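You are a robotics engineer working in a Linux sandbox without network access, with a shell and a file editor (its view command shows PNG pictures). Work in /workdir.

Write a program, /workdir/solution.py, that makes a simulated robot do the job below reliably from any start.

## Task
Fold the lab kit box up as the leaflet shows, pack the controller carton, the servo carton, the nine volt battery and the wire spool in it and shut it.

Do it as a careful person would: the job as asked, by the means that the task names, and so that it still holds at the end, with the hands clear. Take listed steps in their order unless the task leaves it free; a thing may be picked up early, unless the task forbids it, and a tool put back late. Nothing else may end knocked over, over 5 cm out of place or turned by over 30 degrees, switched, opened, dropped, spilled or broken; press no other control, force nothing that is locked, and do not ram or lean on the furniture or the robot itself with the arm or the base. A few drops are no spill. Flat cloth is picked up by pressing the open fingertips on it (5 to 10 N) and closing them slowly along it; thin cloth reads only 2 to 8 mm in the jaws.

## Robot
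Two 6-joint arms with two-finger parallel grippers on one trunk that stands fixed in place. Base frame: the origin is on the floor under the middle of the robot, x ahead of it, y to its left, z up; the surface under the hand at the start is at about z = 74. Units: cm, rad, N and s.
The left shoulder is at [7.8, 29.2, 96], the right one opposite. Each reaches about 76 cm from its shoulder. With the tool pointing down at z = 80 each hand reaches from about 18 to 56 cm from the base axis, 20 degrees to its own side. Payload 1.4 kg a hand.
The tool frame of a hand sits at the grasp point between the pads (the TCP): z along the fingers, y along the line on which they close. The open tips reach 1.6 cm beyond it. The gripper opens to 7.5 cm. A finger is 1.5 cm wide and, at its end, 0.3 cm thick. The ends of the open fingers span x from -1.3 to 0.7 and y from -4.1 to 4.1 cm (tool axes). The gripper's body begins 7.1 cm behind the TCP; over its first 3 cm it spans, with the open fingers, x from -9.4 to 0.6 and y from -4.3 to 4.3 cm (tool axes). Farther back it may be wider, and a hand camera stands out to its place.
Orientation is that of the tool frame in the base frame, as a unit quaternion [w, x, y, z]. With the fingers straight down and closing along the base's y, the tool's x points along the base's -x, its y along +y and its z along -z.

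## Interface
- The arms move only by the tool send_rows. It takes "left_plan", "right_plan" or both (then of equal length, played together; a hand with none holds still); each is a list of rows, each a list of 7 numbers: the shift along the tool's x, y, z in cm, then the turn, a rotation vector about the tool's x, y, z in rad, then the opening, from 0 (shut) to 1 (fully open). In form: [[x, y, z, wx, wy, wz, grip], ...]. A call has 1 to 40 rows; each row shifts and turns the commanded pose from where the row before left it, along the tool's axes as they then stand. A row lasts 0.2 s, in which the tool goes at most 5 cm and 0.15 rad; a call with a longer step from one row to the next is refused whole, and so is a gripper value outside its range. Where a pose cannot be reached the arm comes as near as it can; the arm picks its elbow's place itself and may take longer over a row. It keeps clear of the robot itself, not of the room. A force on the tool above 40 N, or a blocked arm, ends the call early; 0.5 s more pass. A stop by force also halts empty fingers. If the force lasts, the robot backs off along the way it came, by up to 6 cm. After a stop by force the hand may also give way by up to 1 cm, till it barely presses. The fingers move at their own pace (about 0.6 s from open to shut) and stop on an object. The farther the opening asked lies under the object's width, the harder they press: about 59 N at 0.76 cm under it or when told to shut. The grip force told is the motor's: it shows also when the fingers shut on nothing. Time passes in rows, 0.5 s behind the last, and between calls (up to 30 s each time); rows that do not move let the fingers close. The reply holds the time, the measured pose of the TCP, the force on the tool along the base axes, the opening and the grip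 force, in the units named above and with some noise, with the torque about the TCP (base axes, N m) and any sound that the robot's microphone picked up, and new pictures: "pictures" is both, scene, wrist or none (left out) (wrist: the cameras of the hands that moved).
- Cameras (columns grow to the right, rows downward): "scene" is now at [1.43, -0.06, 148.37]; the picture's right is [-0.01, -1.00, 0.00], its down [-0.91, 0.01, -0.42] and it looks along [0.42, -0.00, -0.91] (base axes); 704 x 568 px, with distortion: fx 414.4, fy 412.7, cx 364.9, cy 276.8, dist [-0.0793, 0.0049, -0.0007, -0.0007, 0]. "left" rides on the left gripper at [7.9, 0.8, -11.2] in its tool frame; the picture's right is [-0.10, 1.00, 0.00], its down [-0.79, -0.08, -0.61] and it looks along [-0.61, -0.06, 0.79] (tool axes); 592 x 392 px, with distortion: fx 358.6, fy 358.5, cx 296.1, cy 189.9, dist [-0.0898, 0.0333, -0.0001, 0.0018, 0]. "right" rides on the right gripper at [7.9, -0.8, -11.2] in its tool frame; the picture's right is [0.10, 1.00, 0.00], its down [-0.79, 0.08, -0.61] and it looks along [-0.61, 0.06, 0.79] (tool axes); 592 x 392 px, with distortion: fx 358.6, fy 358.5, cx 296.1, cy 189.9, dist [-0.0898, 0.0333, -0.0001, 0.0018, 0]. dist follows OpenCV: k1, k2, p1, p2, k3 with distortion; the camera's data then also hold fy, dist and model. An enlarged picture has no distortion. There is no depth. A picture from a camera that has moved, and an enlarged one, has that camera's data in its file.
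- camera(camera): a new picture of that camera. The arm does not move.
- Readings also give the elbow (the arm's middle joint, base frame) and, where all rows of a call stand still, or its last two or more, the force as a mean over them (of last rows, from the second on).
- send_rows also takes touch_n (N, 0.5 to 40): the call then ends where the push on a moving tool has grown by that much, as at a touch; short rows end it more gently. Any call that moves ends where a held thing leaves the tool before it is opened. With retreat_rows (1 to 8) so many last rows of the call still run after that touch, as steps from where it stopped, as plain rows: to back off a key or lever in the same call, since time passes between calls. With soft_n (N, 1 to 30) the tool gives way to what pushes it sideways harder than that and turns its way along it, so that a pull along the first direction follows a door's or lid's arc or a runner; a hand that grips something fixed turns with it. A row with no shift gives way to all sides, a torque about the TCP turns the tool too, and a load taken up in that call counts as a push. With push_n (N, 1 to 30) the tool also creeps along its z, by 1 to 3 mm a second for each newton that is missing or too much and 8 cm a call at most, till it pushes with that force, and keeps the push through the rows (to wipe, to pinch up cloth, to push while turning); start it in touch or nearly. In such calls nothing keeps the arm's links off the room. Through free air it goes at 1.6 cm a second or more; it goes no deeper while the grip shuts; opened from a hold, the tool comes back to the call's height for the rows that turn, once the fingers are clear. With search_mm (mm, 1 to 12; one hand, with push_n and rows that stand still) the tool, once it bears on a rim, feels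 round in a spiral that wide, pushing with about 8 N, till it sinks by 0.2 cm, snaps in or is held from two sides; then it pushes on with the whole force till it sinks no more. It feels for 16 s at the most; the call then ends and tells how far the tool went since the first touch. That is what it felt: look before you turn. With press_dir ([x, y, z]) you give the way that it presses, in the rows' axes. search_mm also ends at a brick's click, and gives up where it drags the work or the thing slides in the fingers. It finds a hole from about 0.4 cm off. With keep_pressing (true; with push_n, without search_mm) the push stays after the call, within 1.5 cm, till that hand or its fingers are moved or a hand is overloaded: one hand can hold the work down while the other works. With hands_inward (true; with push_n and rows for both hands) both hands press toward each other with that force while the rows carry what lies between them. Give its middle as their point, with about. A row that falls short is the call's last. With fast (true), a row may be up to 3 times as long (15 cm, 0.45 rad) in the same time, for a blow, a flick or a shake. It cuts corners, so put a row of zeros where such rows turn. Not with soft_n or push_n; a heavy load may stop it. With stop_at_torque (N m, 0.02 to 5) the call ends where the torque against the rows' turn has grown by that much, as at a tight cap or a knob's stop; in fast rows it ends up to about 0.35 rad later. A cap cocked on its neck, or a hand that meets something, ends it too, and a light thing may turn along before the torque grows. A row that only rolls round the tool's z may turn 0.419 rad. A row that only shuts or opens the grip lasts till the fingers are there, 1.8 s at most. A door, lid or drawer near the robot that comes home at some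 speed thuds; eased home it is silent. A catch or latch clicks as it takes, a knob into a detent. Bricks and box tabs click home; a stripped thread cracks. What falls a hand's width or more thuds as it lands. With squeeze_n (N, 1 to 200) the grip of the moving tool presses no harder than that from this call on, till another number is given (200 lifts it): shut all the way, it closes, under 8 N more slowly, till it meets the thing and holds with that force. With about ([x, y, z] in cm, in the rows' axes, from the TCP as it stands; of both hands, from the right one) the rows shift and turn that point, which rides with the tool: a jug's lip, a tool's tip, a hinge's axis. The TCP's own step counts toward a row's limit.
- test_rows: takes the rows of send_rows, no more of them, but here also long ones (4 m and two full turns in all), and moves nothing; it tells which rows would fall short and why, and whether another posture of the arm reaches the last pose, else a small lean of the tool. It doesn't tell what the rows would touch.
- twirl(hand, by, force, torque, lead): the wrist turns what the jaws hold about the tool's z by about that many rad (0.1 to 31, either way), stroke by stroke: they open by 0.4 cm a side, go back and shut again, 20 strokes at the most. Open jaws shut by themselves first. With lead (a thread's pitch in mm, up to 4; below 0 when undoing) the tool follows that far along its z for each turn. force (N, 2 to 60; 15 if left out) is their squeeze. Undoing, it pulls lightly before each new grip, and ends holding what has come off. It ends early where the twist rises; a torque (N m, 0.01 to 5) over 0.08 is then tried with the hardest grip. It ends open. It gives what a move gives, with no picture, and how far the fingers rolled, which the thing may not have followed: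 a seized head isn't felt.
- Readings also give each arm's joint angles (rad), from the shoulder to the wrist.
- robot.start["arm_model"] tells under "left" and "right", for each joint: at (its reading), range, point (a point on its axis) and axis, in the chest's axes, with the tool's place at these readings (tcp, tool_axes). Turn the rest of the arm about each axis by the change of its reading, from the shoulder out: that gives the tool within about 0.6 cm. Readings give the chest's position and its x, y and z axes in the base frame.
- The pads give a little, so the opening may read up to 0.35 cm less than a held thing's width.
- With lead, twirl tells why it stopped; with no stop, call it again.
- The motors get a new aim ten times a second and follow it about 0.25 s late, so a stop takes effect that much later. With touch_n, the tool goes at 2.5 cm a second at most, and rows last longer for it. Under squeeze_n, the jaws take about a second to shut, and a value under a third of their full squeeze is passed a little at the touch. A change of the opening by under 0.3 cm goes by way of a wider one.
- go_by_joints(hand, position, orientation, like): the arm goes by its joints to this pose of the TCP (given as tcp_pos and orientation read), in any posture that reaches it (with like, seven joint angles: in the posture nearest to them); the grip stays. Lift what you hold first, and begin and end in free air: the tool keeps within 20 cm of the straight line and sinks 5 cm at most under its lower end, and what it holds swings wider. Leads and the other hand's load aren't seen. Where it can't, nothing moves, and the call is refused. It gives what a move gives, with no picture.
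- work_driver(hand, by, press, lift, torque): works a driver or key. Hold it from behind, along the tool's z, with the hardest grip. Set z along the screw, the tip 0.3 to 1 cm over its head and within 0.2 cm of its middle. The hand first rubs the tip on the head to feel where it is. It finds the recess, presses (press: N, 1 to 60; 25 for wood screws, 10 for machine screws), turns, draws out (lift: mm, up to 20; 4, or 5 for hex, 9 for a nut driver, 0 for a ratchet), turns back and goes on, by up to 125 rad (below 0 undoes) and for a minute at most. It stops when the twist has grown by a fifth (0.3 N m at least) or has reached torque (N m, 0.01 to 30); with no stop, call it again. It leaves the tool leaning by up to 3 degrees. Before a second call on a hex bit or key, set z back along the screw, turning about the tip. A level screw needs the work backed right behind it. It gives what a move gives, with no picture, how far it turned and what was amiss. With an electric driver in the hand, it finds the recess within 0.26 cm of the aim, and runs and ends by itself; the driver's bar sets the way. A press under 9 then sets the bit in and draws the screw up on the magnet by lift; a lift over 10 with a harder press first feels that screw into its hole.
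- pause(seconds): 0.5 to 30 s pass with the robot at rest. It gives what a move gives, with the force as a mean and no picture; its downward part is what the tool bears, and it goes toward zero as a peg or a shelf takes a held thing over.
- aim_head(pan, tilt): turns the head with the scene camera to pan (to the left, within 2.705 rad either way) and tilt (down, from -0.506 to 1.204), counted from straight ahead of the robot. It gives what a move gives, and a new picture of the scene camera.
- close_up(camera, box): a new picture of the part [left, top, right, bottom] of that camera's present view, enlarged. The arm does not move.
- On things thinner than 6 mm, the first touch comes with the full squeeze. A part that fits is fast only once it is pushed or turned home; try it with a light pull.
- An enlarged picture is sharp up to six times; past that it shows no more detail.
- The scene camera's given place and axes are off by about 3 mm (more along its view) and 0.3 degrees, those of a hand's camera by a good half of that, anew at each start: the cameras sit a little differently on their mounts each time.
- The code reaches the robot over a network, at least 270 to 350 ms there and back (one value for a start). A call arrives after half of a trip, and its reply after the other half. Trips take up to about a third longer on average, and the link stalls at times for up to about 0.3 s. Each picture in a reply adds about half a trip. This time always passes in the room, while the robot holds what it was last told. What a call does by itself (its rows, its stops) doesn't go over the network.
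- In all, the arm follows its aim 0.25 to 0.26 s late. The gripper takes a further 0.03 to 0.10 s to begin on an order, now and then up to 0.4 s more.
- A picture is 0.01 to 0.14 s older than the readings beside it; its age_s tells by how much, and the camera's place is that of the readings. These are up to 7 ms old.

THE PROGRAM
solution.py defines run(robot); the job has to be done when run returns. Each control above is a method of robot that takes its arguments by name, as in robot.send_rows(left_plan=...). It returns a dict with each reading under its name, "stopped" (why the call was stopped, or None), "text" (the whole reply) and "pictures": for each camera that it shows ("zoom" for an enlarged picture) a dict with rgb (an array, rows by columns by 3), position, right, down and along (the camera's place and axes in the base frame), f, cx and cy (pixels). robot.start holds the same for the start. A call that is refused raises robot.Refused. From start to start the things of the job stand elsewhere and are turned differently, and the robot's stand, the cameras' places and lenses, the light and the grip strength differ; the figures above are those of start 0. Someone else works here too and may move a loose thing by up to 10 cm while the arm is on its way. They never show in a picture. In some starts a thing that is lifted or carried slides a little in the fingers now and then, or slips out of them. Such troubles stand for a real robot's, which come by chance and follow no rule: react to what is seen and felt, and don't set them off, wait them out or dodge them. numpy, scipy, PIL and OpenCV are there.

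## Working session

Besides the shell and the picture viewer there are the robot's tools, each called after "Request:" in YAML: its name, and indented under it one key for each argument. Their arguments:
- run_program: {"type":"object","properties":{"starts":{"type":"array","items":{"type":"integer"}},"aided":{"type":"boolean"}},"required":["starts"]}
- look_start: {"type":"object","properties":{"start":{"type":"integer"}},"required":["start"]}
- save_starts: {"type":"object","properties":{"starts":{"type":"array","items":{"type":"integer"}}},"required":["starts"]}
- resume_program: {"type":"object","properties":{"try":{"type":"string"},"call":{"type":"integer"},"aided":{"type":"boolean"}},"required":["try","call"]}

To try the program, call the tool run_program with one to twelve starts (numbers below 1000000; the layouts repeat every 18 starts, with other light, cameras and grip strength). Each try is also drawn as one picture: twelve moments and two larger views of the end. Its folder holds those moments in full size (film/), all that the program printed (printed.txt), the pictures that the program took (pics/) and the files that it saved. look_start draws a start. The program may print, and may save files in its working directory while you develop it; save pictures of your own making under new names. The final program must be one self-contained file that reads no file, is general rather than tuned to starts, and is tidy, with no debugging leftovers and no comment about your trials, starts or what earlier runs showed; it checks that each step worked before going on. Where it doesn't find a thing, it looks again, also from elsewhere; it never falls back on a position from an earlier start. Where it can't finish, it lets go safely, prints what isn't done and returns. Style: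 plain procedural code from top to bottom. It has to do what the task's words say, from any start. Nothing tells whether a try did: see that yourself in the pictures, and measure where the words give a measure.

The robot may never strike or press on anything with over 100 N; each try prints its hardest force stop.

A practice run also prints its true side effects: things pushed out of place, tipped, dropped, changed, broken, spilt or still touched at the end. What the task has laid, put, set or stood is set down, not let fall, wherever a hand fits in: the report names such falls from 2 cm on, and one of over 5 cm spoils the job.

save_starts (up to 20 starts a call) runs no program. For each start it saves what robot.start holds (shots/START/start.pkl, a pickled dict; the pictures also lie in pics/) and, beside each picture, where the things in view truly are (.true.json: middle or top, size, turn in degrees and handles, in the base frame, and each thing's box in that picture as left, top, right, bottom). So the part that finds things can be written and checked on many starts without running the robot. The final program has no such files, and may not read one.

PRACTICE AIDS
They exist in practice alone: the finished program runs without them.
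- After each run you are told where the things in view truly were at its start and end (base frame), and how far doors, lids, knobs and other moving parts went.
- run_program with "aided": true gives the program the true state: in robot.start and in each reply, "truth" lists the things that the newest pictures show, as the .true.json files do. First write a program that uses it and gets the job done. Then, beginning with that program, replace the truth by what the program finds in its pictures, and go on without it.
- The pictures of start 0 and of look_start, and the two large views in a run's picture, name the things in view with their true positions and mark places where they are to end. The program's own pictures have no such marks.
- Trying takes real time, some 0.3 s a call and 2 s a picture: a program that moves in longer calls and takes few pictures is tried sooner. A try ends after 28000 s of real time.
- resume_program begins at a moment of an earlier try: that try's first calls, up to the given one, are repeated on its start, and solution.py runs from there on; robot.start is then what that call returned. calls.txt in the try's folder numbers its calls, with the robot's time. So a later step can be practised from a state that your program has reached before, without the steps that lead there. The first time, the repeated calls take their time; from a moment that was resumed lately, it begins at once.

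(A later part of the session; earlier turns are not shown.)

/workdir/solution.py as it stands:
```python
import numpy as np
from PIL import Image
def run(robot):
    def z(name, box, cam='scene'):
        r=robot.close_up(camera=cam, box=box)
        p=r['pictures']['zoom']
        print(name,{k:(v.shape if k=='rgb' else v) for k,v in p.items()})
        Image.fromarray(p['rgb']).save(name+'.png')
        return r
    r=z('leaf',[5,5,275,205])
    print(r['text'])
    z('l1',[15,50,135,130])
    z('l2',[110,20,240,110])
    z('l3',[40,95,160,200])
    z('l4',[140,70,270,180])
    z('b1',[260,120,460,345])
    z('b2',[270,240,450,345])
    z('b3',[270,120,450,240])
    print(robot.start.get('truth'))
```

Request:
run_program:
  starts: [17]
  aided: true

```text
start 17: the program ran to its end; ended at 6 s after 8 calls; force stops 0; side effects: none; picture: runs/002_start17/film.png
truly, at the start (base frame, cm): lab kit box middle [42.3, 5.2, 74.1], turned -85.0 degrees; controller carton middle [34.1, 37.4, 75.0], turned 147.0 degrees; lab kit box inside top [42.5, 5.3, 74.3], turned -85.0 degrees; servo carton middle [45.9, 29.2, 75.0], turned 92.0 degrees; nine volt battery middle [34.3, -15.4, 74.8], turned 24.0 degrees; wire spool middle [43.7, -24.8, 75.0], turned -83.0 degrees; lab kit box right front ear middle [33.2, -7.9, 74.1], turned to -0.0 degrees (shut 90.0, open 0.0); lab kit box right side middle [43.4, -7.0, 74.1], turned to 0.0 degrees (shut 90.0, open 0.0); lab kit box front wall middle [32.0, 4.3, 74.1], turned to -0.0 degrees (shut 90.0, open 0.0); lab kit box wall top middle [29.0, 4.0, 74.1], turned to -0.0 degrees (shut 90.0, open 0.0); lab kit box inner wall middle [26.1, 3.8, 74.1], turned to -0.0 degrees (shut 90.0, open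 0.0); lab kit box right back ear middle [53.6, -6.1, 74.1], turned to 0.0 degrees (shut 90.0, open 0.0); lab kit box left front ear middle [31.0, 16.6, 74.1], turned to -0.0 degrees (shut 90.0, open 0.0); lab kit box back wall middle [52.6, 6.2, 74.1], turned to -0.0 degrees (shut 90.0, open 0.0); lab kit box left side middle [41.2, 17.5, 74.1], turned to 0.0 degrees (shut 90.0, open 0.0); lab kit box right lid wing middle [63.7, -4.1, 74.1], turned to 0.0 degrees (shut 90.0, open 0.0)
truly, at the end (base frame, cm): lab kit box middle [42.3, 5.2, 74.1], turned -85.0 degrees; controller carton middle [34.1, 37.4, 75.0], turned 147.0 degrees; lab kit box inside top [42.5, 5.3, 74.3], turned -85.0 degrees; servo carton middle [45.9, 29.2, 75.0], turned 92.0 degrees; nine volt battery middle [34.3, -15.4, 74.8], turned 24.0 degrees; wire spool middle [43.7, -24.8, 75.0], turned -83.0 degrees; lab kit box right front ear middle [33.2, -7.9, 74.1], turned to -0.0 degrees (shut 90.0, open 0.0); lab kit box right side middle [43.4, -7.0, 74.1], turned to 0.0 degrees (shut 90.0, open 0.0); lab kit box front wall middle [32.0, 4.3, 74.1], turned to -0.0 degrees (shut 90.0, open 0.0); lab kit box wall top middle [29.0, 4.0, 74.1], turned to -0.0 degrees (shut 90.0, open 0.0); lab kit box inner wall middle [26.1, 3.8, 74.1], turned to -0.0 degrees (shut 90.0, open 0.0); lab kit box right back ear middle [53.6, -6.1, 74.1], turned to 0.0 degrees (shut 90.0, open 0.0); lab kit box left front ear middle [31.0, 16.6, 74.1], turned to -0.0 degrees (shut 90.0, open 0.0); lab kit box back wall middle [52.6, 6.2, 74.1], turned to -0.0 degrees (shut 90.0, open 0.0); lab kit box left side middle [41.2, 17.5, 74.1], turned to 0.0 degrees (shut 90.0, open 0.0); lab kit box right lid wing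 middle [63.7, -4.1, 74.1], turned to 0.0 degrees (shut 90.0, open 0.0)
truly, parts that move: lab kit box right front ear turns from 90 (shut) to 0 (open) degrees: -0 at the start, -0 to -0 on the way, -0 at the end; lab kit box right side turns from 90 (shut) to 0 (open) degrees: 0 at the start, 0 to 0 on the way, 0 at the end; lab kit box front wall turns from 90 (shut) to 0 (open) degrees: -0 at the start, -0 to -0 on the way, -0 at the end; lab kit box wall top turns from 90 (shut) to 0 (open) degrees: -0 at the start, -0 to -0 on the way, -0 at the end; lab kit box inner wall turns from 90 (shut) to 0 (open) degrees: -0 at the start, -0 to -0 on the way, -0 at the end; lab kit box right back ear turns from 90 (shut) to 0 (open) degrees: 0 at the start, 0 to 0 on the way, 0 at the end; lab kit box left front ear turns from 90 (shut) to 0 (open) degrees: -0 at the start, -0 to -0 on the way, -0 at the end; lab kit box back wall turns from 90 (shut) to 0 (open) degrees: -0 at the start, -0 to -0 on the way, -0 at the end
7.0, 'tilt': 0, 'foot_top_z': [74.0, 76.0]}, {'name': 'lab kit box inside', 'top': [42.5, 5.3, 74.3], 'size': [16.6, 11.6], 'yaw': -85.0}, {'name': 'servo carton', 'centre': [45.9, 29.2, 75.0], 'size': [5.6, 3.8, 2.0], 'yaw': 92.0, 'tilt': 0, 'foot_top_z': [74.0, 76.0]}, {'name': 'nine volt battery', 'centre': [34.3, -15.4, 74.8], 'size': [4.8, 2.6, 1.7], 'yaw': 24.0, 'tilt': 0, 'foot_top_z': [74.0, 75.7]}, {'name': 'wire spool', 'centre': [43.7, -24.8, 75.0], 'size': [4.8, 4.8, 2.0], 'yaw': -83.0, 'tilt': 0, 'foot_top_z': [74.0, 76.0]}, {'name': 'lab kit box right front ear', 'centre': [33.2, -7.9, 74.1], 'handles': [[30.9, -7.7, 74.1]], 'moves': 'turns', 'axis': [-0.09, 1.0, 0.0], 'pivot': [36.1, -7.7, 74.1], 'now': -0.0, 'shut_open': [90.0, 0.0]},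 {'name': 'lab kit box right side', 'centre': [43.4, -7.0, 74.1], 'moves': 'turns', 'axis': [-1.0, -0.09, 0.0], 'pivot': [43.2, -4.4, 74.1], 'now': 0.0, 'shut_open': [90.0, 0.0]}, {'name': 'lab kit box front wall', 'centre': [32.0, 4.3, 74.1], 'moves': 'turns', 'axis': [-0.09, 1.0, 0.0], 'pivot': [34.7, 4.6, 74.1], 'now': -0.0, 'shut_open': [90.0, 0.0]}, {'name': 'lab kit box wall top', 'centre': [29.0, 4.0, 74.1], 'moves': 'turns', 'axis': [-0.09, 1.0, 0.0], 'pivot': [29.4, 4.1, 74.1], 'now': -0.0, 'shut_open': [90.0, 0.0]}, {'name': 'lab kit box inner wall', 'centre': [26.1, 3.8, 74.1], 'handles': [[24.3, 3.6, 74.1]], 'moves': 'turns', 'axis': [-0.09, 1.0, 0.0], 'pivot': [28.7, 4.0, 74.1], 'now': -0.0, 'shut_open': [90.0, 0.0]}, {'name': 'lab kit box right back ear', 'centre': [53.6, -6.1, 74.1], 'handles': [[55.8, -5.5, 74.1]], 'moves': 'turns', 'axis': [0.09, -1.0, 0.0], 'pivot': [50.7, -6.4, 74.1], 'now': 0.0, 'shut_open': [90.0, 0.0]}, {'name': 'lab kit box left front ear', 'centre': [31.0, 16.6, 74.1], 'handles': [[28.8, 15.3, 74.1]], 'moves': 'turns', 'axis': [-0.09, 1.0, 0.0], 'pivot': [33.9, 16.9, 74.1], 'now': -0.0, 'shut_open': [90.0, 0.0]}, {'name': 'lab kit box back wall', 'centre': [52.6, 6.2, 74.1], 'moves': 'turns', 'axis': [0.09, -1.0, 0.0], 'pivot': [49.9, 5.9, 74.1], 'now': -0.0, 'shut_open': [90.0, 0.0]}, {'name': 'lab kit box left side', 'centre': [41.2, 17.5, 74.1], 'moves': 'turns', 'axis': [1.0, 0.09, 0.0], 'pivot': [41.4, 14.9, 74.1], 'now': 0.0, 'shut_open': [90.0, 0.0]}, {'name': 'lab kit box right lid wing', 'centre': [63.7, -4.1, 74.1], 'handles': [[65.1, -5.7, 74.1]], 'moves': 'turns', 'axis': [-1.0, -0.09, 0.0], 'pivot': [63.2, -2.1, 74.1], 'now': 0.0, 'shut_open': [90.0, 0.0]}]
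```

```bash
cd /workdir; ls -R runs/002_start17; head -c 1500 runs/002_start17/printed.txt; cat runs/002_start17/calls.txt
```

```text
runs/002_start17:
b1.png
b2.png
b3.png
calls.txt
film
film.png
l1.png
l2.png
l3.png
l4.png
leaf.png
pics
printed.txt
solution.py

runs/002_start17/film:
00_0s.png
01_0s.png
02_0s.png
03_6s.png
04_6s.png
05_6s.png
06_6s.png
07_6s.png
08_6s.png
09_6s.png
10_6s.png
11_6s.png

runs/002_start17/pics:
000_left.json
000_left.png
000_right.json
000_right.png
000_scene.json
000_scene.png
001_zoom.json
001_zoom.png
002_zoom.json
002_zoom.png
003_zoom.json
003_zoom.png
004_zoom.json
004_zoom.png
005_zoom.json
005_zoom.png
006_zoom.json
006_zoom.png
007_zoom.json
007_zoom.png
009_zoom.json
009_zoom.png
leaf {'position': array([  1.45,   0.47, 148.39]), 'right': array([ 0.0766, -0.9971,  0.    ]), 'down': array([-0.9041, -0.0695, -0.4217]), 'along': array([ 0.4205,  0.0323, -0.9067]), 'f': 924.9, 'cx': 907.8, 'cy': 710.7, 'age_s': 0.033, 'rgb': (570, 704, 3)}
2.26 times; it has an f, cx and cy of its own
l1 {'position': array([  1.45,   0.47, 148.39]), 'right': array([ 0.0766, -0.9971,  0.    ]), 'down': array([-0.9041, -0.0694, -0.4217]), 'along': array([ 0.4205,  0.0323, -0.9067]), 'f': 1981.6, 'cx': 1855.3, 'cy': 1257.1, 'age_s': 0.044, 'rgb': (570, 704, 3)}
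l2 {'position': array([  1.45,   0.47, 148.39]), 'right': array([ 0.0766, -0.9971,  0.    ]), 'down': array([-0.9041, -0.0694, -0.4217]), 'along': array([ 0.4205,  0.0323, -0.9067]), 'f': 1990.6, 'cx': 1322.6, 'cy': 1368.5, 'age_s': 0.016, 'rgb': (570, 704, 3)}
l3 {'position': array([  1.45,   0.47, 148.39]), 'right': array([ 0.0766, -0.9971,  0.    ]), 'down': array([-0.9041, -0.0694, -0.4217]), 'along': array([ 0.4205,  0.0323, -0.9067]), 'f': 1994.5, 'cx': 1710.1, 'cy': 953.0, 'age_s': 0.033, 'rgb': (570, 704, 3)}
l4 {'position': array([  1.45,   0.47, 148.39]), 'right': array([ 0.0766, -0.9971,  0.    ]), 'down': array([-0.9041, -0.0694, -0.4217]), 'along': array([ 0.4205,  0.0323, -0.9067]), 'f': 1956.8, 'cx': 1141.9, 'cy': 1037.3, 'age_s': 0.013, 'rgb': (570, 704, 3)}
b1 {'position': array([  1.45,   0.47, 148.39]), 'right': array([ 0.0766, -0.9971,  0.    ]), 'down': array([-0.9041, -0.0694, -0.4217]), 'along':1 0.2 s close_up
2 1.0 s close_up
3 1.9 s close_up
4 2.8 s close_up
5 3.6 s close_up
6 4.4 s close_up
7 5.2 s close_up
8 6.1 s close_up
```

View /workdir/runs/002_start17/leaf.png

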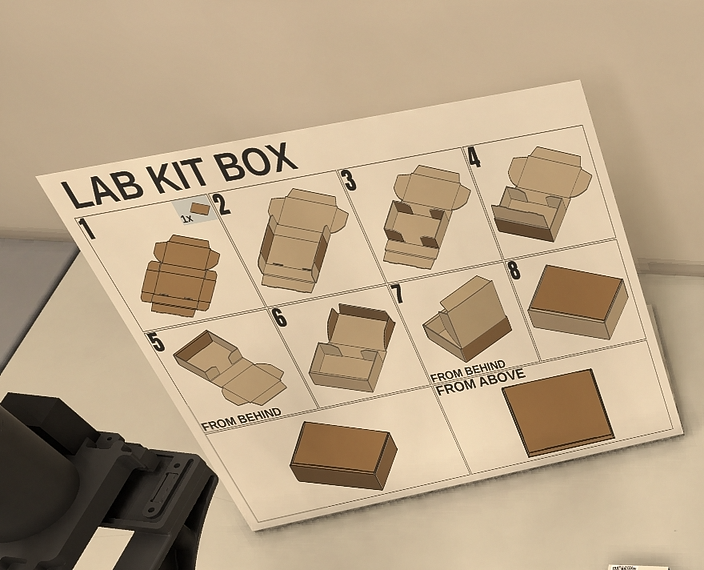

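```bash
cd /workdir/runs/002_start17; python3 -c "
from PIL import Image
W=Image.new('RGB',(1408,1140))
for i,n in enumerate(['l1','l2','l3','l4']): W.paste(Image.open(n+'.png'),(i%2*704,i//2*570))
W.save('/tmp/a.png')
W=Image.new('RGB',(1408,1140))
for i,n in enumerate(['b1','b2','b3']): W.paste(Image.open(n+'.png'),(i%2*704,i//2*570))
W.save('/tmp/b.png')
"
```

```text
(no output)
```

View /tmp/a.png

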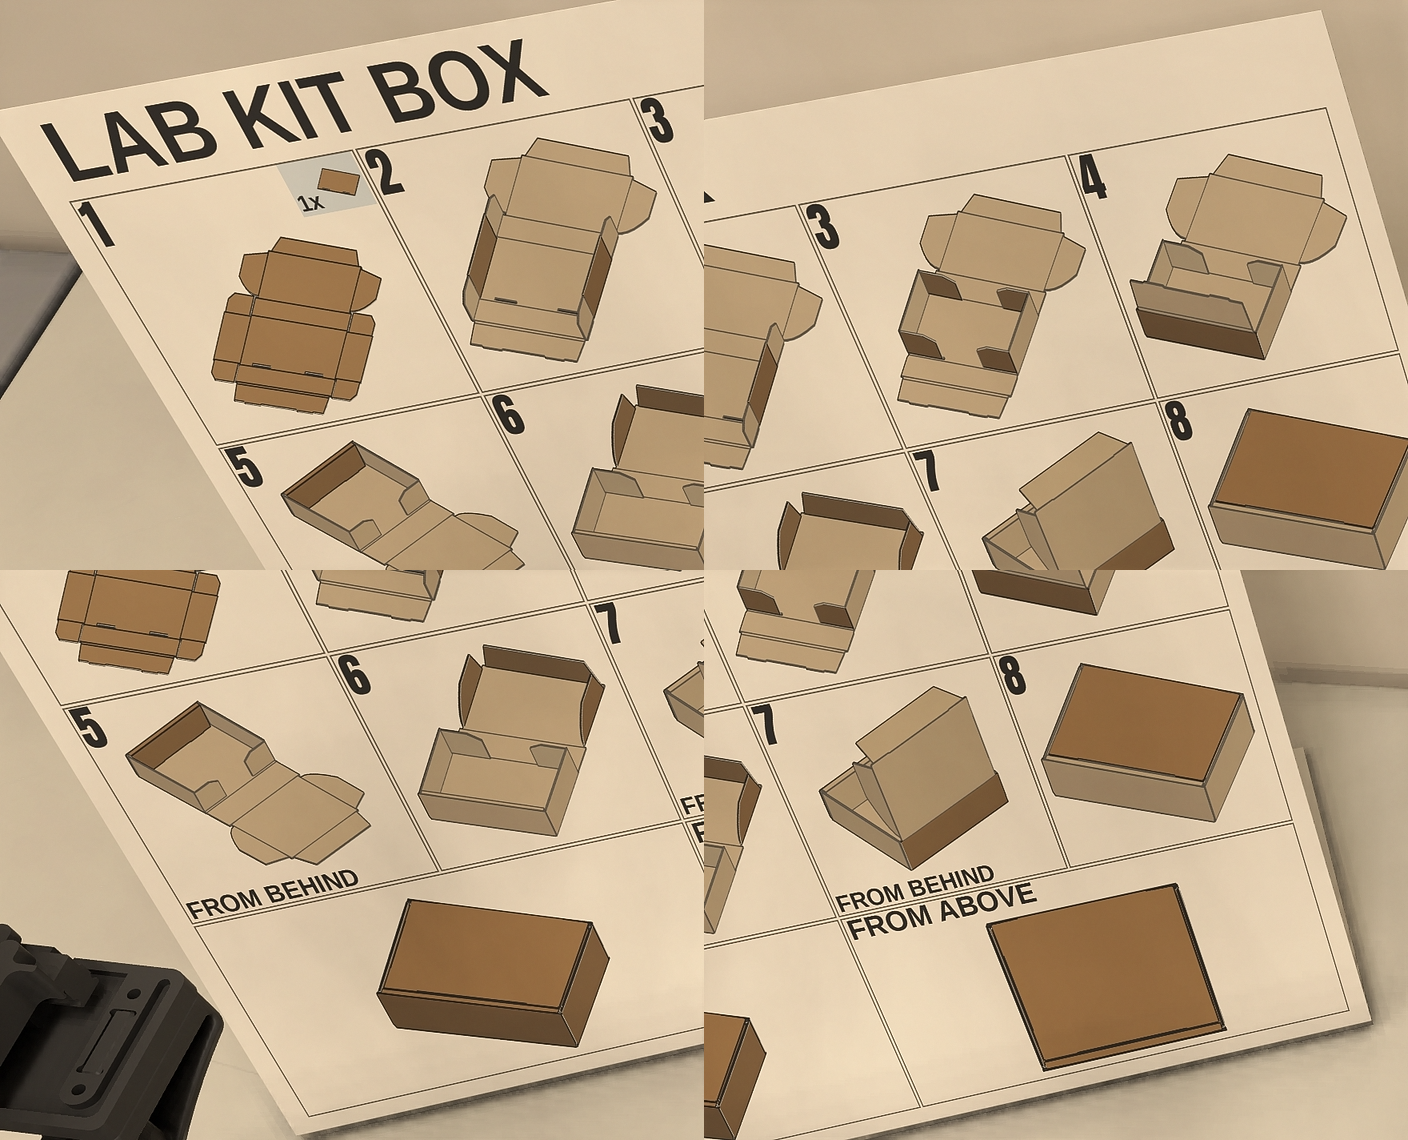

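View /tmp/b.png

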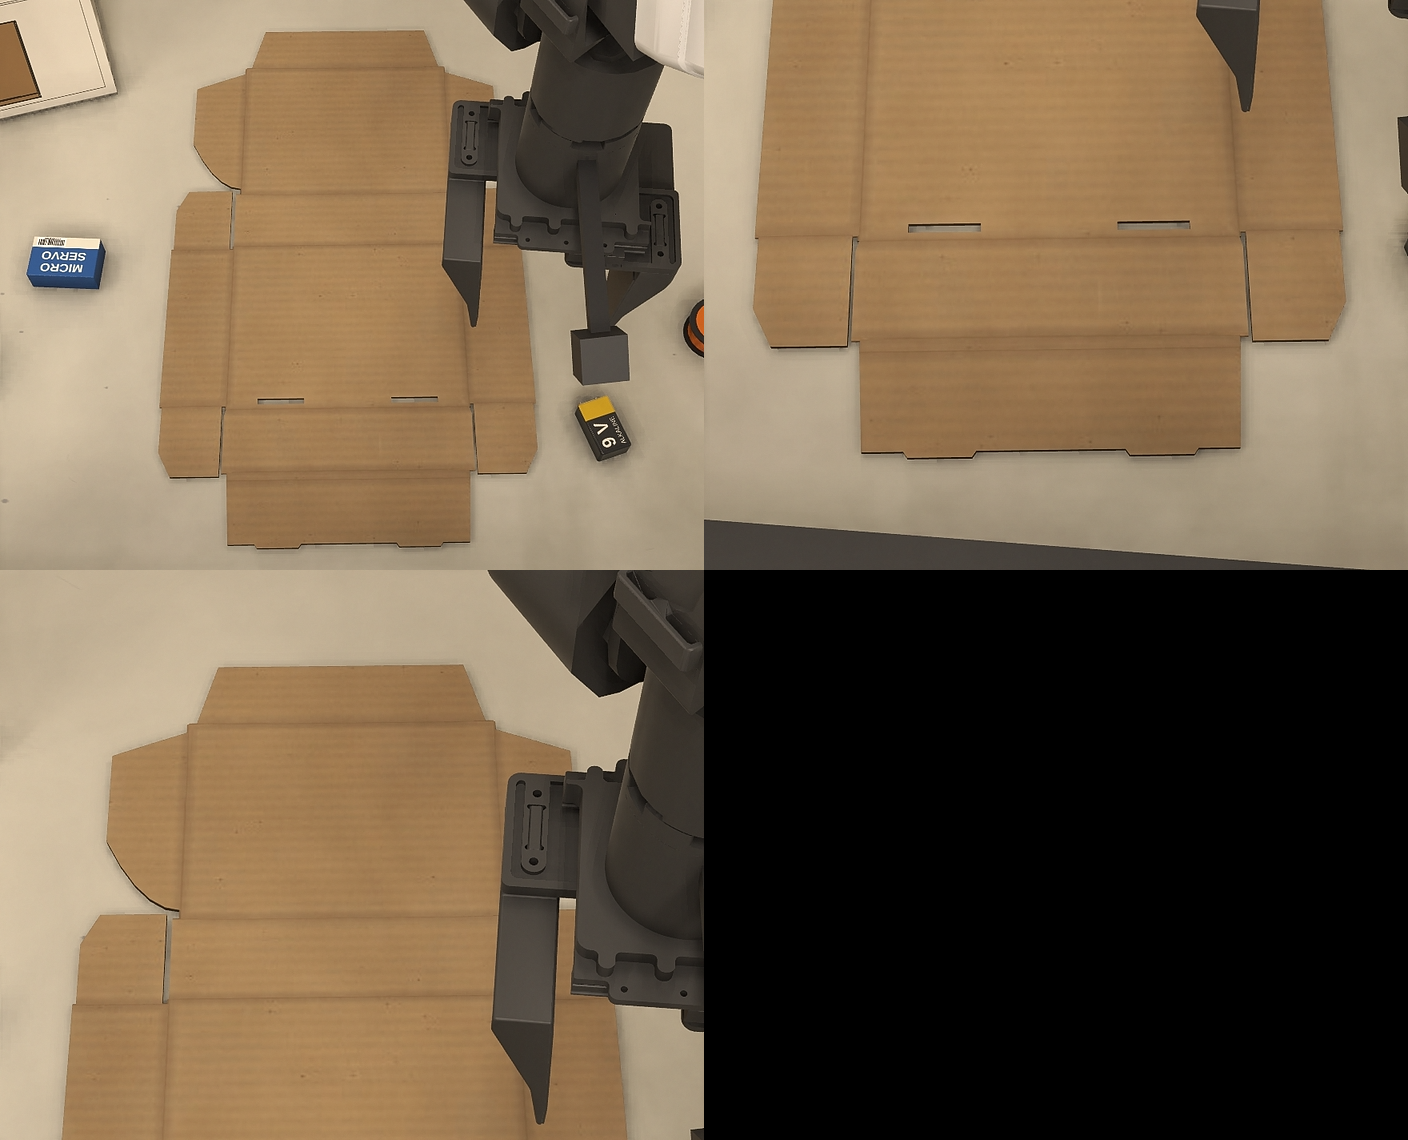

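View /workdir/runs/002_start17/film.png

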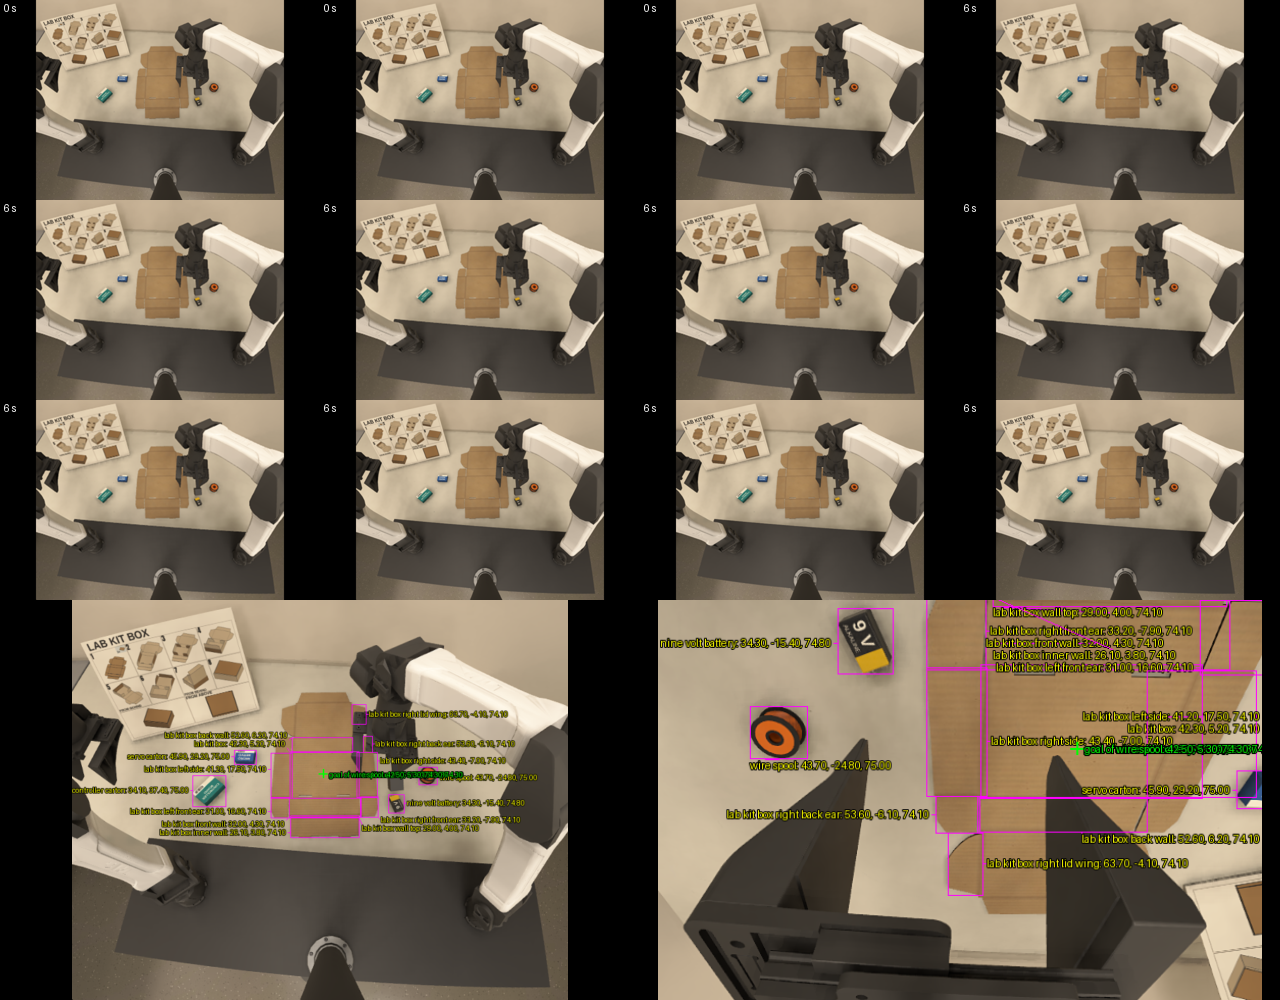

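```bash
mkdir -p /workdir/dev; cd /workdir/dev; cat > lib0.py <<'E'
import numpy as np, time, pickle
from PIL import Image
from scipy.spatial.transform import Rotation as Rot
np.set_printoptions(precision=2,suppress=True,linewidth=200)
S={}
def rd(r,h):
    return np.array(r[h+'_tcp_pos'],float), Rot.from_quat(r[h+'_orientation'],scalar_first=True).as_matrix()
def frame(z,x):
    z=np.array(z,float);z/=np.linalg.norm(z);x=np.array(x,float);x=x-z*(x@z);x/=np.linalg.norm(x)
    return np.c_[x,np.cross(z,x),z]
DOWN=frame([0,0,-1],[-1,0,0])
def rz(d): return Rot.from_euler('z',d,degrees=True).as_matrix()
def rows(p0,R0,p1,R1,g,n=None,step=3.0):
    w=Rot.from_matrix(R0.T@R1).as_rotvec()
    if n is None: n=int(max(1,np.ceil(np.linalg.norm(p1-p0)/step),np.ceil(np.linalg.norm(w)/0.13)))
    out=[];R=R0
    for i in range(n):
        out.append([*(R.T@(p1-p0)/n),*(w/n),g]);R=R@Rot.from_rotvec(w/n).as_matrix()
    return [[float(v) for v in r] for r in out]
def show(r,h,tag=''):
    p,R=rd(r,h);cp,cR=S[h]
    print(tag,h,'t',r['time_s'],'p',p,'err',p-cp,'rot',np.degrees(Rot.from_matrix(R@cR.T).as_rotvec()),'F',r[h+'_wrist_force'],'gap',r[h+'_finger_gap'],r['stopped'])
def init(robot):
    for h in ('left','right'): S[h]=rd(robot.start,h); S[h+'g']=1.0
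def go(robot,h,p,R=None,g=None,n=None,step=3.0,**kw):
    p=np.array(p,float);R=S[h][1] if R is None else R
    if g is not None: S[h+'g']=g
    rs=rows(*S[h],p,R,S[h+'g'],n,step)
    t=time.time()
    for i in range(0,len(rs),40): r=robot.send_rows(**{h+'_plan':rs[i:i+40]},**kw)
    S[h]=(p,R);show(r,h,'%.1fs %d rows'%(time.time()-t,len(rs)));return r
def save(pic,name):
    Image.fromarray(pic['rgb']).save(name+'.png');pickle.dump(pic,open(name+'.pkl','wb'))
E
cat > e1.py <<'E'
def run(robot):
    init(robot)
    r=go(robot,'right',[30,-40,100],DOWN)
    print(r['text'])
    r=go(robot,'right',[30,-40,100],DOWN,n=2)
    r=go(robot,'right',[30,-40,100],DOWN,n=2)
    r=robot.camera(camera='scene');save(r['pictures']['scene'],'s');print(r['truth'])
    for i,b in enumerate([[270,120,450,345],[275,250,375,345],[360,250,460,345],[275,120,375,230],[350,120,450,230],[275,190,375,280],[360,190,460,280]]):
        save(robot.close_up(camera='scene',box=b)['pictures']['zoom'],'z%d'%i)
    for p in ([35,-10,95],[35,-10,85],[45,-10,85],[45,0,85],[35,0,85],[35,0,80],[35,0,79],[35,0,78],[35,0,79],[35,0,80],[35.5,0,80],[36,0,80],[36.5,0,80],[36,0,80],[35.5,0,80],[35,0,80],[35,0.5,80],[35,1,80],[35,.5,80],[35,0,80]):
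        r=go(robot,'right',p,DOWN)
    r=go(robot,'right',[35,0,80],DOWN,g=0,n=5,pictures='both')
    save(r['pictures']['right'],'shut')
    for z in (78,77,76.5,76,75.5,75,74.5,74,73.5):
        r=go(robot,'right',[35,0,z],DOWN,n=3)
    print(r['text'])
    go(robot,'right',[35,0,80],DOWN)
    r=go(robot,'right',[35,0,73],DOWN,touch_n=4,step=.4)
    print(r['text'])
    r=robot.send_rows(right_plan=[[0,0,0,0,0,0,0]]*3);print(r['text'])
    r=robot.send_rows(right_plan=[[0,0,-3,0,0,0,0]]*1);print(r['text'])
E
cat lib0.py e1.py > ../solution.py
```

```text
(no output)
```

Request:
run_program:
  starts: [17]
  aided: true

```text
start 17: the program ran to its end; ended at 62 s after 45 calls; force stops 0; side effects: none; picture: runs/003_start17/film.png
truly, at the start (base frame, cm): lab kit box middle [42.3, 5.2, 74.1], turned -85.0 degrees; controller carton middle [34.1, 37.4, 75.0], turned 147.0 degrees; lab kit box inside top [42.5, 5.3, 74.3], turned -85.0 degrees; servo carton middle [45.9, 29.2, 75.0], turned 92.0 degrees; nine volt battery middle [34.3, -15.4, 74.8], turned 24.0 degrees; wire spool middle [43.7, -24.8, 75.0], turned -83.0 degrees; lab kit box right front ear middle [33.2, -7.9, 74.1], turned to -0.0 degrees (shut 90.0, open 0.0); lab kit box right side middle [43.4, -7.0, 74.1], turned to 0.0 degrees (shut 90.0, open 0.0); lab kit box front wall middle [32.0, 4.3, 74.1], turned to -0.0 degrees (shut 90.0, open 0.0); lab kit box wall top middle [29.0, 4.0, 74.1], turned to -0.0 degrees (shut 90.0, open 0.0); lab kit box inner wall middle [26.1, 3.8, 74.1], turned to -0.0 degrees (shut 90.0, open 0.0); lab kit box right back ear middle [53.6, -6.1, 74.1], turned to 0.0 degrees (shut 90.0, open 0.0); lab kit box left front ear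 middle [31.0, 16.6, 74.1], turned to -0.0 degrees (shut 90.0, open 0.0); lab kit box back wall middle [52.6, 6.2, 74.1], turned to -0.0 degrees (shut 90.0, open 0.0); lab kit box left side middle [41.2, 17.5, 74.1], turned to 0.0 degrees (shut 90.0, open 0.0); lab kit box right lid wing middle [63.7, -4.1, 74.1], turned to 0.0 degrees (shut 90.0, open 0.0)
truly, at the end (base frame, cm): lab kit box middle [42.3, 5.2, 74.1], turned -85.0 degrees; controller carton middle [34.1, 37.4, 75.0], turned 147.0 degrees; lab kit box inside top [42.4, 5.2, 74.3], turned -85.0 degrees; servo carton middle [45.9, 29.2, 75.0], turned 92.0 degrees; nine volt battery middle [34.3, -15.4, 74.8], turned 24.0 degrees; lab kit box front wall middle [32.0, 4.3, 74.1], turned to -0.0 degrees (shut 90.0, open 0.0); lab kit box right front ear middle [33.2, -7.9, 74.2], turned to 0.0 degrees (shut 90.0, open 0.0); lab kit box wall top middle [29.0, 4.0, 74.1], turned to 0.0 degrees (shut 90.0, open 0.0); lab kit box inner wall middle [26.1, 3.8, 74.2], turned to 0.0 degrees (shut 90.0, open 0.0); lab kit box right side middle [43.4, -7.0, 74.2], turned to 0.0 degrees (shut 90.0, open 0.0); lab kit box left front ear middle [31.0, 16.6, 74.2], turned to 0.0 degrees (shut 90.0, open 0.0); lab kit box back wall middle [52.6, 6.2, 74.1], turned to -0.0 degrees (shut 90.0, open 0.0); lab kit box right back ear middle [53.6, -6.1, 74.2], turned to -0.0 degrees (shut 90.0, open 0.0); lab kit box left side middle [41.2, 17.5, 74.1], turned to 0.0 degrees (shut 90.0, open 0.0); lab kit box left back ear middle [51.4, 18.4, 74.1], turned to -0.0 degrees (shut 90.0, open 0.0); lab kit box lid middle [62.3, 7.1, 74.1], turned to 0.0 degrees (shut 90.0, open 0.0)
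truly, parts that move: lab kit box right front ear turns from 90 (shut) to 0 (open) degrees: -0 at the start, -0 to -0 on the way, 0 at the end; lab kit box right side turns from 90 (shut) to 0 (open) degrees: 0 at the start, 0 to 0 on the way, 0 at the end; lab kit box front wall turns from 90 (shut) to 0 (open) degrees: -0 at the start, -0 to -0 on the way, -0 at the end; lab kit box wall top turns from 90 (shut) to 0 (open) degrees: -0 at the start, -0 to -0 on the way, 0 at the end; lab kit box inner wall turns from 90 (shut) to 0 (open) degrees: -0 at the start, -0 to -0 on the way, 0 at the end; lab kit box right back ear turns from 90 (shut) to 0 (open) degrees: 0 at the start, 0 to 0 on the way, -0 at the end; lab kit box left front ear turns from 90 (shut) to 0 (open) degrees: -0 at the start, -0 to -0 on the way, 0 at the end; lab kit box back wall turns from 90 (shut) to 0 (open) degrees: -0 at the start, -0 to -0 on the way, -0 at the end
5
left_grip_force: 0.0
left_joint angles: [-0.705, 0.075, 0.0, 1.642, 1.417, 1.583, -0.702]
left_elbow: [8.98, 32.9, 122.21]
right_tcp_pos: [34.93, -0.79, 76.08]
right_orientation: [0.003, -0.001, 1.0, 0.009]
right_wrist_force: [-0.3, 0.4, 1.0]
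right_ft_torque: [0.01, 0.01, 0.03]
right_finger_gap: 0.01
right_grip_force: 42.0
right_joint angles: [0.716, 0.873, 0.0, 1.475, 0.778, 1.56, 0.714]
right_elbow: [22.82, -15.54, 112.79]
right joints allow a turn about the tool's z of: [1.222, -2.793]
chest position: [0.01, -0.01, 96.01]
chest axes: [[1.0, 0.0, 0.0], [0.0, 1.0, 0.0], [0.0, 0.0, 1.0]]
head pan, tilt: [0.077, 1.136]
stopped in row 14 (right hand): the force on the tool changed by as much as was asked; the commanded pose now lies on the row's line, as far along as the tool got
time_s: 61.2
left_tcp_pos: [23.77, 49.14, 100.66]
left_orientation: [-0.001, -0.002, 1.0, 0.008]
left_wrist_force: [0.8, -0.5, 0.1]
left_mean force: [0.01, -0.14, 0.08]
left_ft_torque: [-0.04, 0.04, 0.0]
left_finger_gap: 7.5
left_grip_force: 0.0
left_joint angles: [-0.705, 0.075, 0.0, 1.642, 1.417, 1.583, -0.702]
left_elbow: [8.98, 32.9, 122.21]
right_tcp_pos: [34.93, -0.79, 76.08]
right_orientation: [0.004, -0.001, 1.0, 0.009]
right_wrist_force: [-0.4, 0.3, 0.2]
right_mean force: [-0.26, -0.08, 0.35]
right_ft_torque: [0.01, -0.02, -0.01]
right_finger_gap: 0.01
right_grip_force: 42.5
right_joint angles: [0.716, 0.873, 0.0, 1.475, 0.778, 1.56, 0.714]
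right_elbow: [22.82, -15.54, 112.79]
right joints allow a turn about the tool's z of: [1.222, -2.793]
chest position: [0.01, -0.01, 96.01]
chest axes: [[1.0, 0.0, 0.0], [0.0, 1.0, 0.0], [0.0, 0.0, 1.0]]
head pan, tilt: [0.077, 1.136]
time_s: 62.3
left_tcp_pos: [23.77, 49.14, 100.66]
left_orientation: [-0.001, -0.002, 1.0, 0.008]
left_wrist_force: [0.9, 0.3, 0.5]
left_ft_torque: [0.01, -0.02, 0.02]
left_finger_gap: 7.5
left_grip_force: 0.0
left_joint angles: [-0.705, 0.075, 0.0, 1.642, 1.417, 1.583, -0.702]
left_elbow: [8.98, 32.9, 122.21]
right_tcp_pos: [34.47, -1.25, 77.88]
right_orientation: [-0.006, -0.001, 1.0, 0.001]
right_wrist_force: [1.5, 1.8, -2.6]
right_ft_torque: [0.08, -0.07, -0.01]
right_finger_gap: 0.01
right_grip_force: 41.9
right_joint angles: [0.714, 0.838, 0.0, 1.461, 0.852, 1.56, 0.714]
right_elbow: [22.37, -16.13, 113.51]
right joints allow a turn about the tool's z of: [1.222, -2.793]
chest position: [0.01, -0.01, 96.01]
chest axes: [[1.0, 0.0, 0.0], [0.0, 1.0, 0.0], [0.0, 0.0, 1.0]]
head pan, tilt: [0.077, 1.136]
```

```bash
cd /workdir/runs/003_start17; grep -E "rows right" printed.txt | cut -c1-170; python3 - <<'E'
import pickle,numpy as np,cv2
# orthophoto in box frame
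c=np.array([42.3,5.2]);a=np.radians(-85)
eu=np.array([np.cos(a),np.sin(a)]);ev=np.array([-np.sin(a),np.cos(a)])
s=24
U,V=np.meshgrid(np.arange(-17,17,1/s),np.arange(34,-21,-1/s))
P=np.dstack([c[0]+U*eu[0]+V*ev[0],c[1]+U*eu[1]+V*ev[1],np.full_like(U,74.3)])
out=np.zeros(U.shape+(3,),np.uint8)
for i in range(7):
    p=pickle.load(open(f'z{i}.pkl','rb'))
    d=P-p['position'];z=d@p['along']
    x=(p['f']*(d@p['right'])/z+p['cx']).astype('f');y=(p['f']*(d@p['down'])/z+p['cy']).astype('f')
    m=(x>1)&(y>1)&(x<p['rgb'].shape[1]-2)&(y<p['rgb'].shape[0]-2)
    out[m]=cv2.remap(p['rgb'],x,y,cv2.INTER_CUBIC)[m]
cv2.imwrite('/tmp/a.png',out[...,::-1])
E
```

```text
2.4s 11 rows right t 3.0 p [ 29.95 -39.77  99.88] err [-0.05  0.23 -0.12] rot [-0.46 -0.11 -0.11] F [-5.4, 1.9, -2.6] gap 7.5 None
1.0s 2 rows right t 4.2 p [ 29.97 -39.88  99.91] err [-0.03  0.12 -0.09] rot [-0.46 -0.23 -0.23] F [-2.6, 1.7, -1.5] gap 7.5 None
1.3s 2 rows right t 5.5 p [ 29.98 -39.88  99.91] err [-0.02  0.12 -0.09] rot [-0.46 -0.23 -0.23] F [-3.4, 0.6, -2.5] gap 7.5 None
2.7s 11 rows right t 15.4 p [34.9  -9.99 95.29] err [-0.1   0.01  0.29] rot [ 0.34 -0.11  0.23] F [-4.6, -2.6, -2.0] gap 7.5 None
1.4s 4 rows right t 17.1 p [35.13 -9.74 85.66] err [0.13 0.26 0.66] rot [ 0.57 -0.46  0.23] F [2.0, 1.1, 1.9] gap 7.5 None
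1.9s 4 rows right t 18.7 p [44.74 -9.76 85.46] err [-0.26  0.24  0.46] rot [ 0.34 -0.34 -0.11] F [-7.0, -2.9, -0.8] gap 7.5 None
1.4s 4 rows right t 20.4 p [45.28 -1.21 85.98] err [ 0.28 -1.21  0.98] rot [ 1.15 -1.26  0.23] F [-0.9, -1.1, -0.2] gap 7.5 None
1.4s 4 rows right t 22.1 p [34.69 -1.56 84.32] err [-0.31 -1.56 -0.68] rot [-0.46  1.15  0.23] F [4.6, 2.4, -0.5] gap 7.5 None
1.1s 2 rows right t 23.3 p [35.18 -1.01 80.54] err [ 0.18 -1.01  0.54] rot [ 0.8  -0.23  0.11] F [2.1, 0.2, 1.7] gap 7.5 None
1.9s 1 rows right t 24.4 p [35.09 -1.09 79.54] err [ 0.09 -1.09  0.54] rot [ 0.69 -0.11  0.11] F [1.2, 0.4, 1.0] gap 7.5 None
1.2s 1 rows right t 25.4 p [35.14 -1.04 78.54] err [ 0.14 -1.04  0.54] rot [ 0.8  -0.23  0.11] F [1.3, 1.5, 0.4] gap 7.5 None
1.0s 1 rows right t 26.5 p [34.79 -1.34 78.61] err [-0.21 -1.34 -0.39] rot [0.11 0.57 0.11] F [-1.6, -1.6, -0.3] gap 7.5 None
1.4s 1 rows right t 27.8 p [34.57 -1.59 79.17] err [-0.43 -1.59 -0.83] rot [-0.34  1.03  0.11] F [1.8, 3.0, -1.8] gap 7.5 None
0.9s 1 rows right t 28.8 p [35.06 -1.34 79.6 ] err [-0.44 -1.34 -0.4 ] rot [0.11 0.46 0.  ] F [-2.5, -1.8, -1.7] gap 7.5 None
1.9s 1 rows right t 29.9 p [35.62 -0.98 80.19] err [-0.38 -0.98  0.19] rot [ 0.69 -0.23  0.  ] F [-3.6, -3.2, 0.3] gap 7.5 None
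0.8s 1 rows right t 31.0 p [36.15 -0.95 80.32] err [-0.35 -0.95  0.32] rot [ 0.8  -0.34 -0.11] F [-4.3, -3.4, 0.3] gap 7.5 None
0.8s 1 rows right t 32.0 p [36.04 -0.96 80.29] err [ 0.04 -0.96  0.29] rot [ 0.8  -0.34  0.  ] F [2.6, 2.2, 0.6] gap 7.5 None
1.0s 1 rows right t 33.2 p [35.35 -1.31 79.75] err [-0.15 -1.31 -0.25] rot [0.   0.57 0.23] F [2.9, 0.5, 0.2] gap 7.5 None
0.9s 1 rows right t 34.3 p [34.78 -1.44 79.54] err [-0.22 -1.44 -0.46] rot [-0.23  0.92  0.23] F [4.6, 3.1, -1.5] gap 7.5 None
1.7s 1 rows right t 35.5 p [34.52 -1.16 79.53] err [-0.48 -1.66 -0.47] rot [-0.34  0.92  0.23] F [-0.6, -1.8, -1.3] gap 7.5 None
1.1s 1 rows right t 36.5 p [34.86 -0.35 79.98] err [-0.14 -1.35 -0.02] rot [0.57 0.   0.34] F [-3.9, -3.9, 0.3] gap 7.5 None
0.8s 1 rows right t 37.6 p [34.88 -0.46 79.95] err [-0.12 -0.96 -0.05] rot [0.46 0.   0.23] F [2.7, 1.9, -0.2] gap 7.5 None
1.0s 1 rows right t 38.7 p [34.48 -1.09 79.5 ] err [-0.52 -1.09 -0.5 ] rot [-0.23  0.8   0.11] F [4.3, 4.3, -1.2] gap 7.5 None
3.7s 5 rows right t 41.0 p [34.57 -1.1  79.55] err [-0.43 -1.1  -0.45] rot [-0.23  0.57  0.  ] F [2.1, 3.1, -0.5] gap 0.01 None
1.5s 3 rows right t 43.0 p [34.93 -0.86 78.61] err [-0.07 -0.86  0.61] rot [ 0.92 -0.69  0.  ] F [-1.9, -0.7, 1.4] gap 0.01 None
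1.1s 3 rows right t 44.5 p [34.9  -0.88 77.63] err [-0.1  -0.88  0.63] rot [ 0.8  -0.69  0.  ] F [-1.5, -0.6, 2.5] gap 0.01 None
1.1s 3 rows right t 46.0 p [34.87 -0.92 77.12] err [-0.13 -0.92  0.62] rot [ 0.69 -0.46  0.  ] F [-0.3, 0.4, 1.8] gap 0.01 None
1.2s 3 rows right t 47.4 p [34.97 -0.88 76.61] err [-0.03 -0.88  0.61] rot [ 0.8  -0.57  0.  ] F [0.2, -0.8, 1.7] gap 0.01 None
1.9s 3 rows right t 48.9 p [34.98 -0.83 76.05] err [-0.02 -0.83  0.55] rot [ 0.8  -0.57  0.  ] F [-0.6, 0.1, 1.8] gap 0.01 None
1.9s 3 rows right t 50.4 p [34.98 -0.84 76.01] err [-0.02 -0.84  1.01] rot [ 0.8  -0.57  0.  ] F [-1.7, -0.5, 4.4] gap 0.01 None
1.5s 3 rows right t 51.8 p [34.99 -0.84 75.98] err [-0.01 -0.84  1.48] rot [ 0.8  -0.57  0.  ] F [0.1, -0.1, 6.6] gap 0.01 None
1.7s 3 rows right t 53.3 p [35.01 -0.86 75.96] err [ 0.01 -0.86  1.96] rot [ 0.92 -0.46  0.  ] F [-0.3, 0.3, 7.7] gap 0.01 None
2.4s 3 rows right t 54.7 p [35.   -0.85 75.94] err [ 0.   -0.85  2.44] rot [ 1.03 -0.34  0.  ] F [-0.7, -1.8, 9.7] gap 0.01 None
1.4s 3 rows right t 56.2 p [34.43 -1.36 79.31] err [-0.57 -1.36 -0.69] rot [-0.11  0.92  0.11] F [-0.2, 0.0, -1.9] gap 0.01 None
3.3s 18 rows right t 59.8 p [34.93 -0.79 76.08] err [-0.07 -0.79  3.08] rot [ 1.03 -0.34  0.11] F [-0.3, 0.4, 1.0] gap 0.01 stopped in row 14 (right hand): the force on t
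```

View /tmp/a.png

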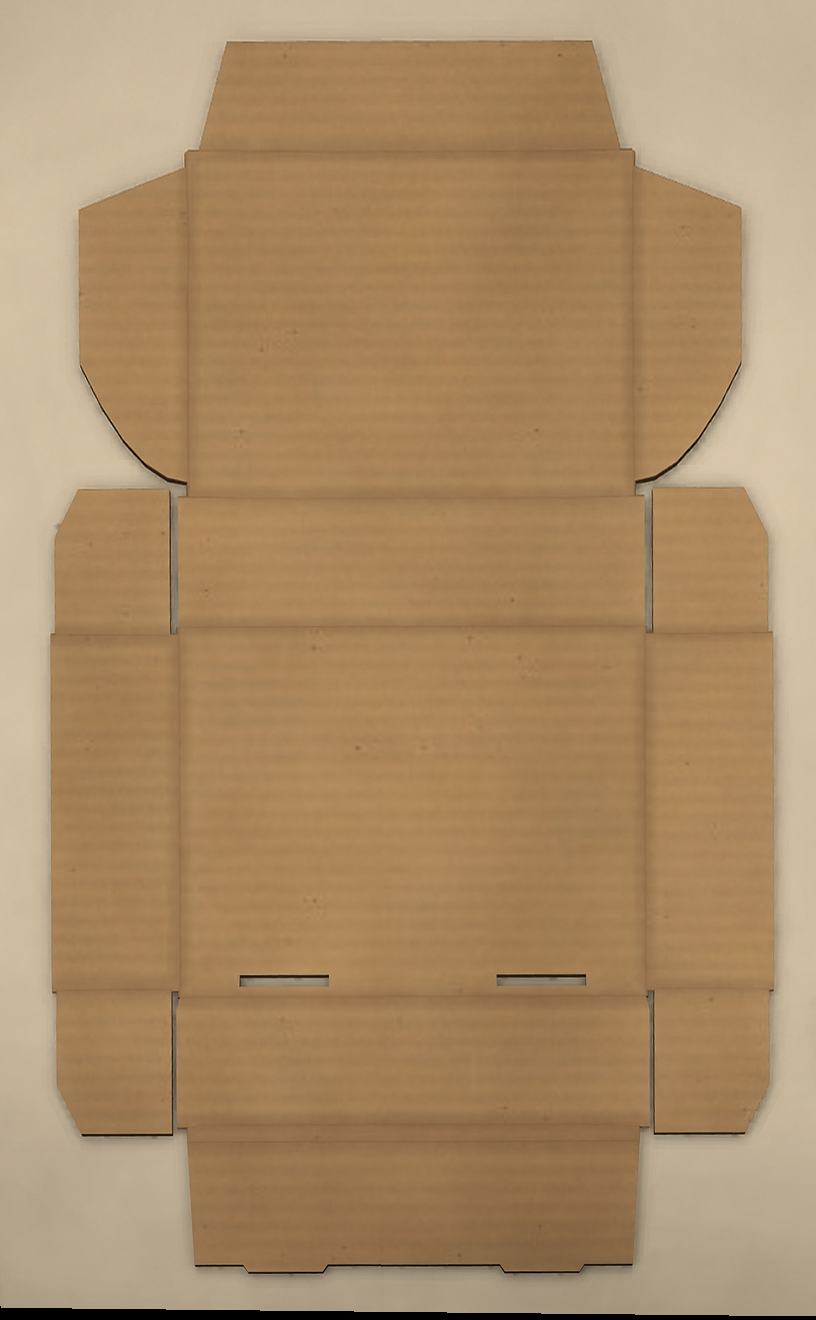

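```bash
cd /workdir/dev; cat >> lib0.py <<'E'
LOG=open('log.txt','w')
def print(*a):
    LOG.write(' '.join(str(x) for x in a)+'\n');LOG.flush()
def proj(p,P):
    d=np.asarray(P,float)-p['position'];z=d@p['along'];x=d@p['right']/z;y=d@p['down']/z
    if 'dist' in p:
        k1,k2,p1,p2,k3=p['dist'];r2=x*x+y*y;k=1+k1*r2+k2*r2*r2
        x,y=x*k+2*p1*x*y+p2*(r2+2*x*x),y*k+p1*(r2+2*y*y)+2*p2*x*y
    return np.stack([p['f']*x+p['cx'],p.get('fy',p['f'])*y+p['cy']],-1)
def zoom(robot,P,half):
    c=proj(robot.start['pictures']['scene'],P)
    return robot.close_up(camera='scene',box=[int(max(0,c[0]-half)),int(max(0,c[1]-half*.8)),int(min(704,c[0]+half)),int(min(568,c[1]+half*.8))])
E
cat > e1.py <<'E'
def run(robot):
    init(robot)
    for p in ([45,-10,90],[45,0,90],[45,10,90],[45,0,90],[45,-10,90],[45,-20,90],[35,0,90]):
        r=go(robot,'right',p,DOWN)
        print([l for l in r['text'].split('\n') if 'left' not in l and 'chest' not in l])
    cam=robot.start['pictures']['scene']['position']
    P=np.array([36,8,108.])
    v=(P-cam)/np.linalg.norm(P-cam)
    z=np.array([0.3,1,0]);z=z-v*(z@v);z/=np.linalg.norm(z)
    i=0
    for ang in (0,-90,-180,):
        x=Rot.from_rotvec(z*np.radians(ang)).apply(v)
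        for g in (0,1):
            print(robot.test_rows(right_plan=rows(*S['right'],P,frame(z,x),g,n=1))['text'][-400:])
            r=go(robot,'right',P,frame(z,x),g=g,n=20 if g==0 else 5)
            p,R=rd(r,'right')
            for half,off in ((110,7),(50,2)):
                q=zoom(robot,p-R[:,2]*off-R[:,0]*2,half)['pictures']['zoom'];q['tool']=(p,R);save(q,'g%d'%i);i+=1
            q=robot.camera(camera='right')['pictures']['right'];q['tool']=(p,R);save(q,'w%d'%i)
E
cat lib0.py e1.py > ../solution.py
```

```text
(no output)
```

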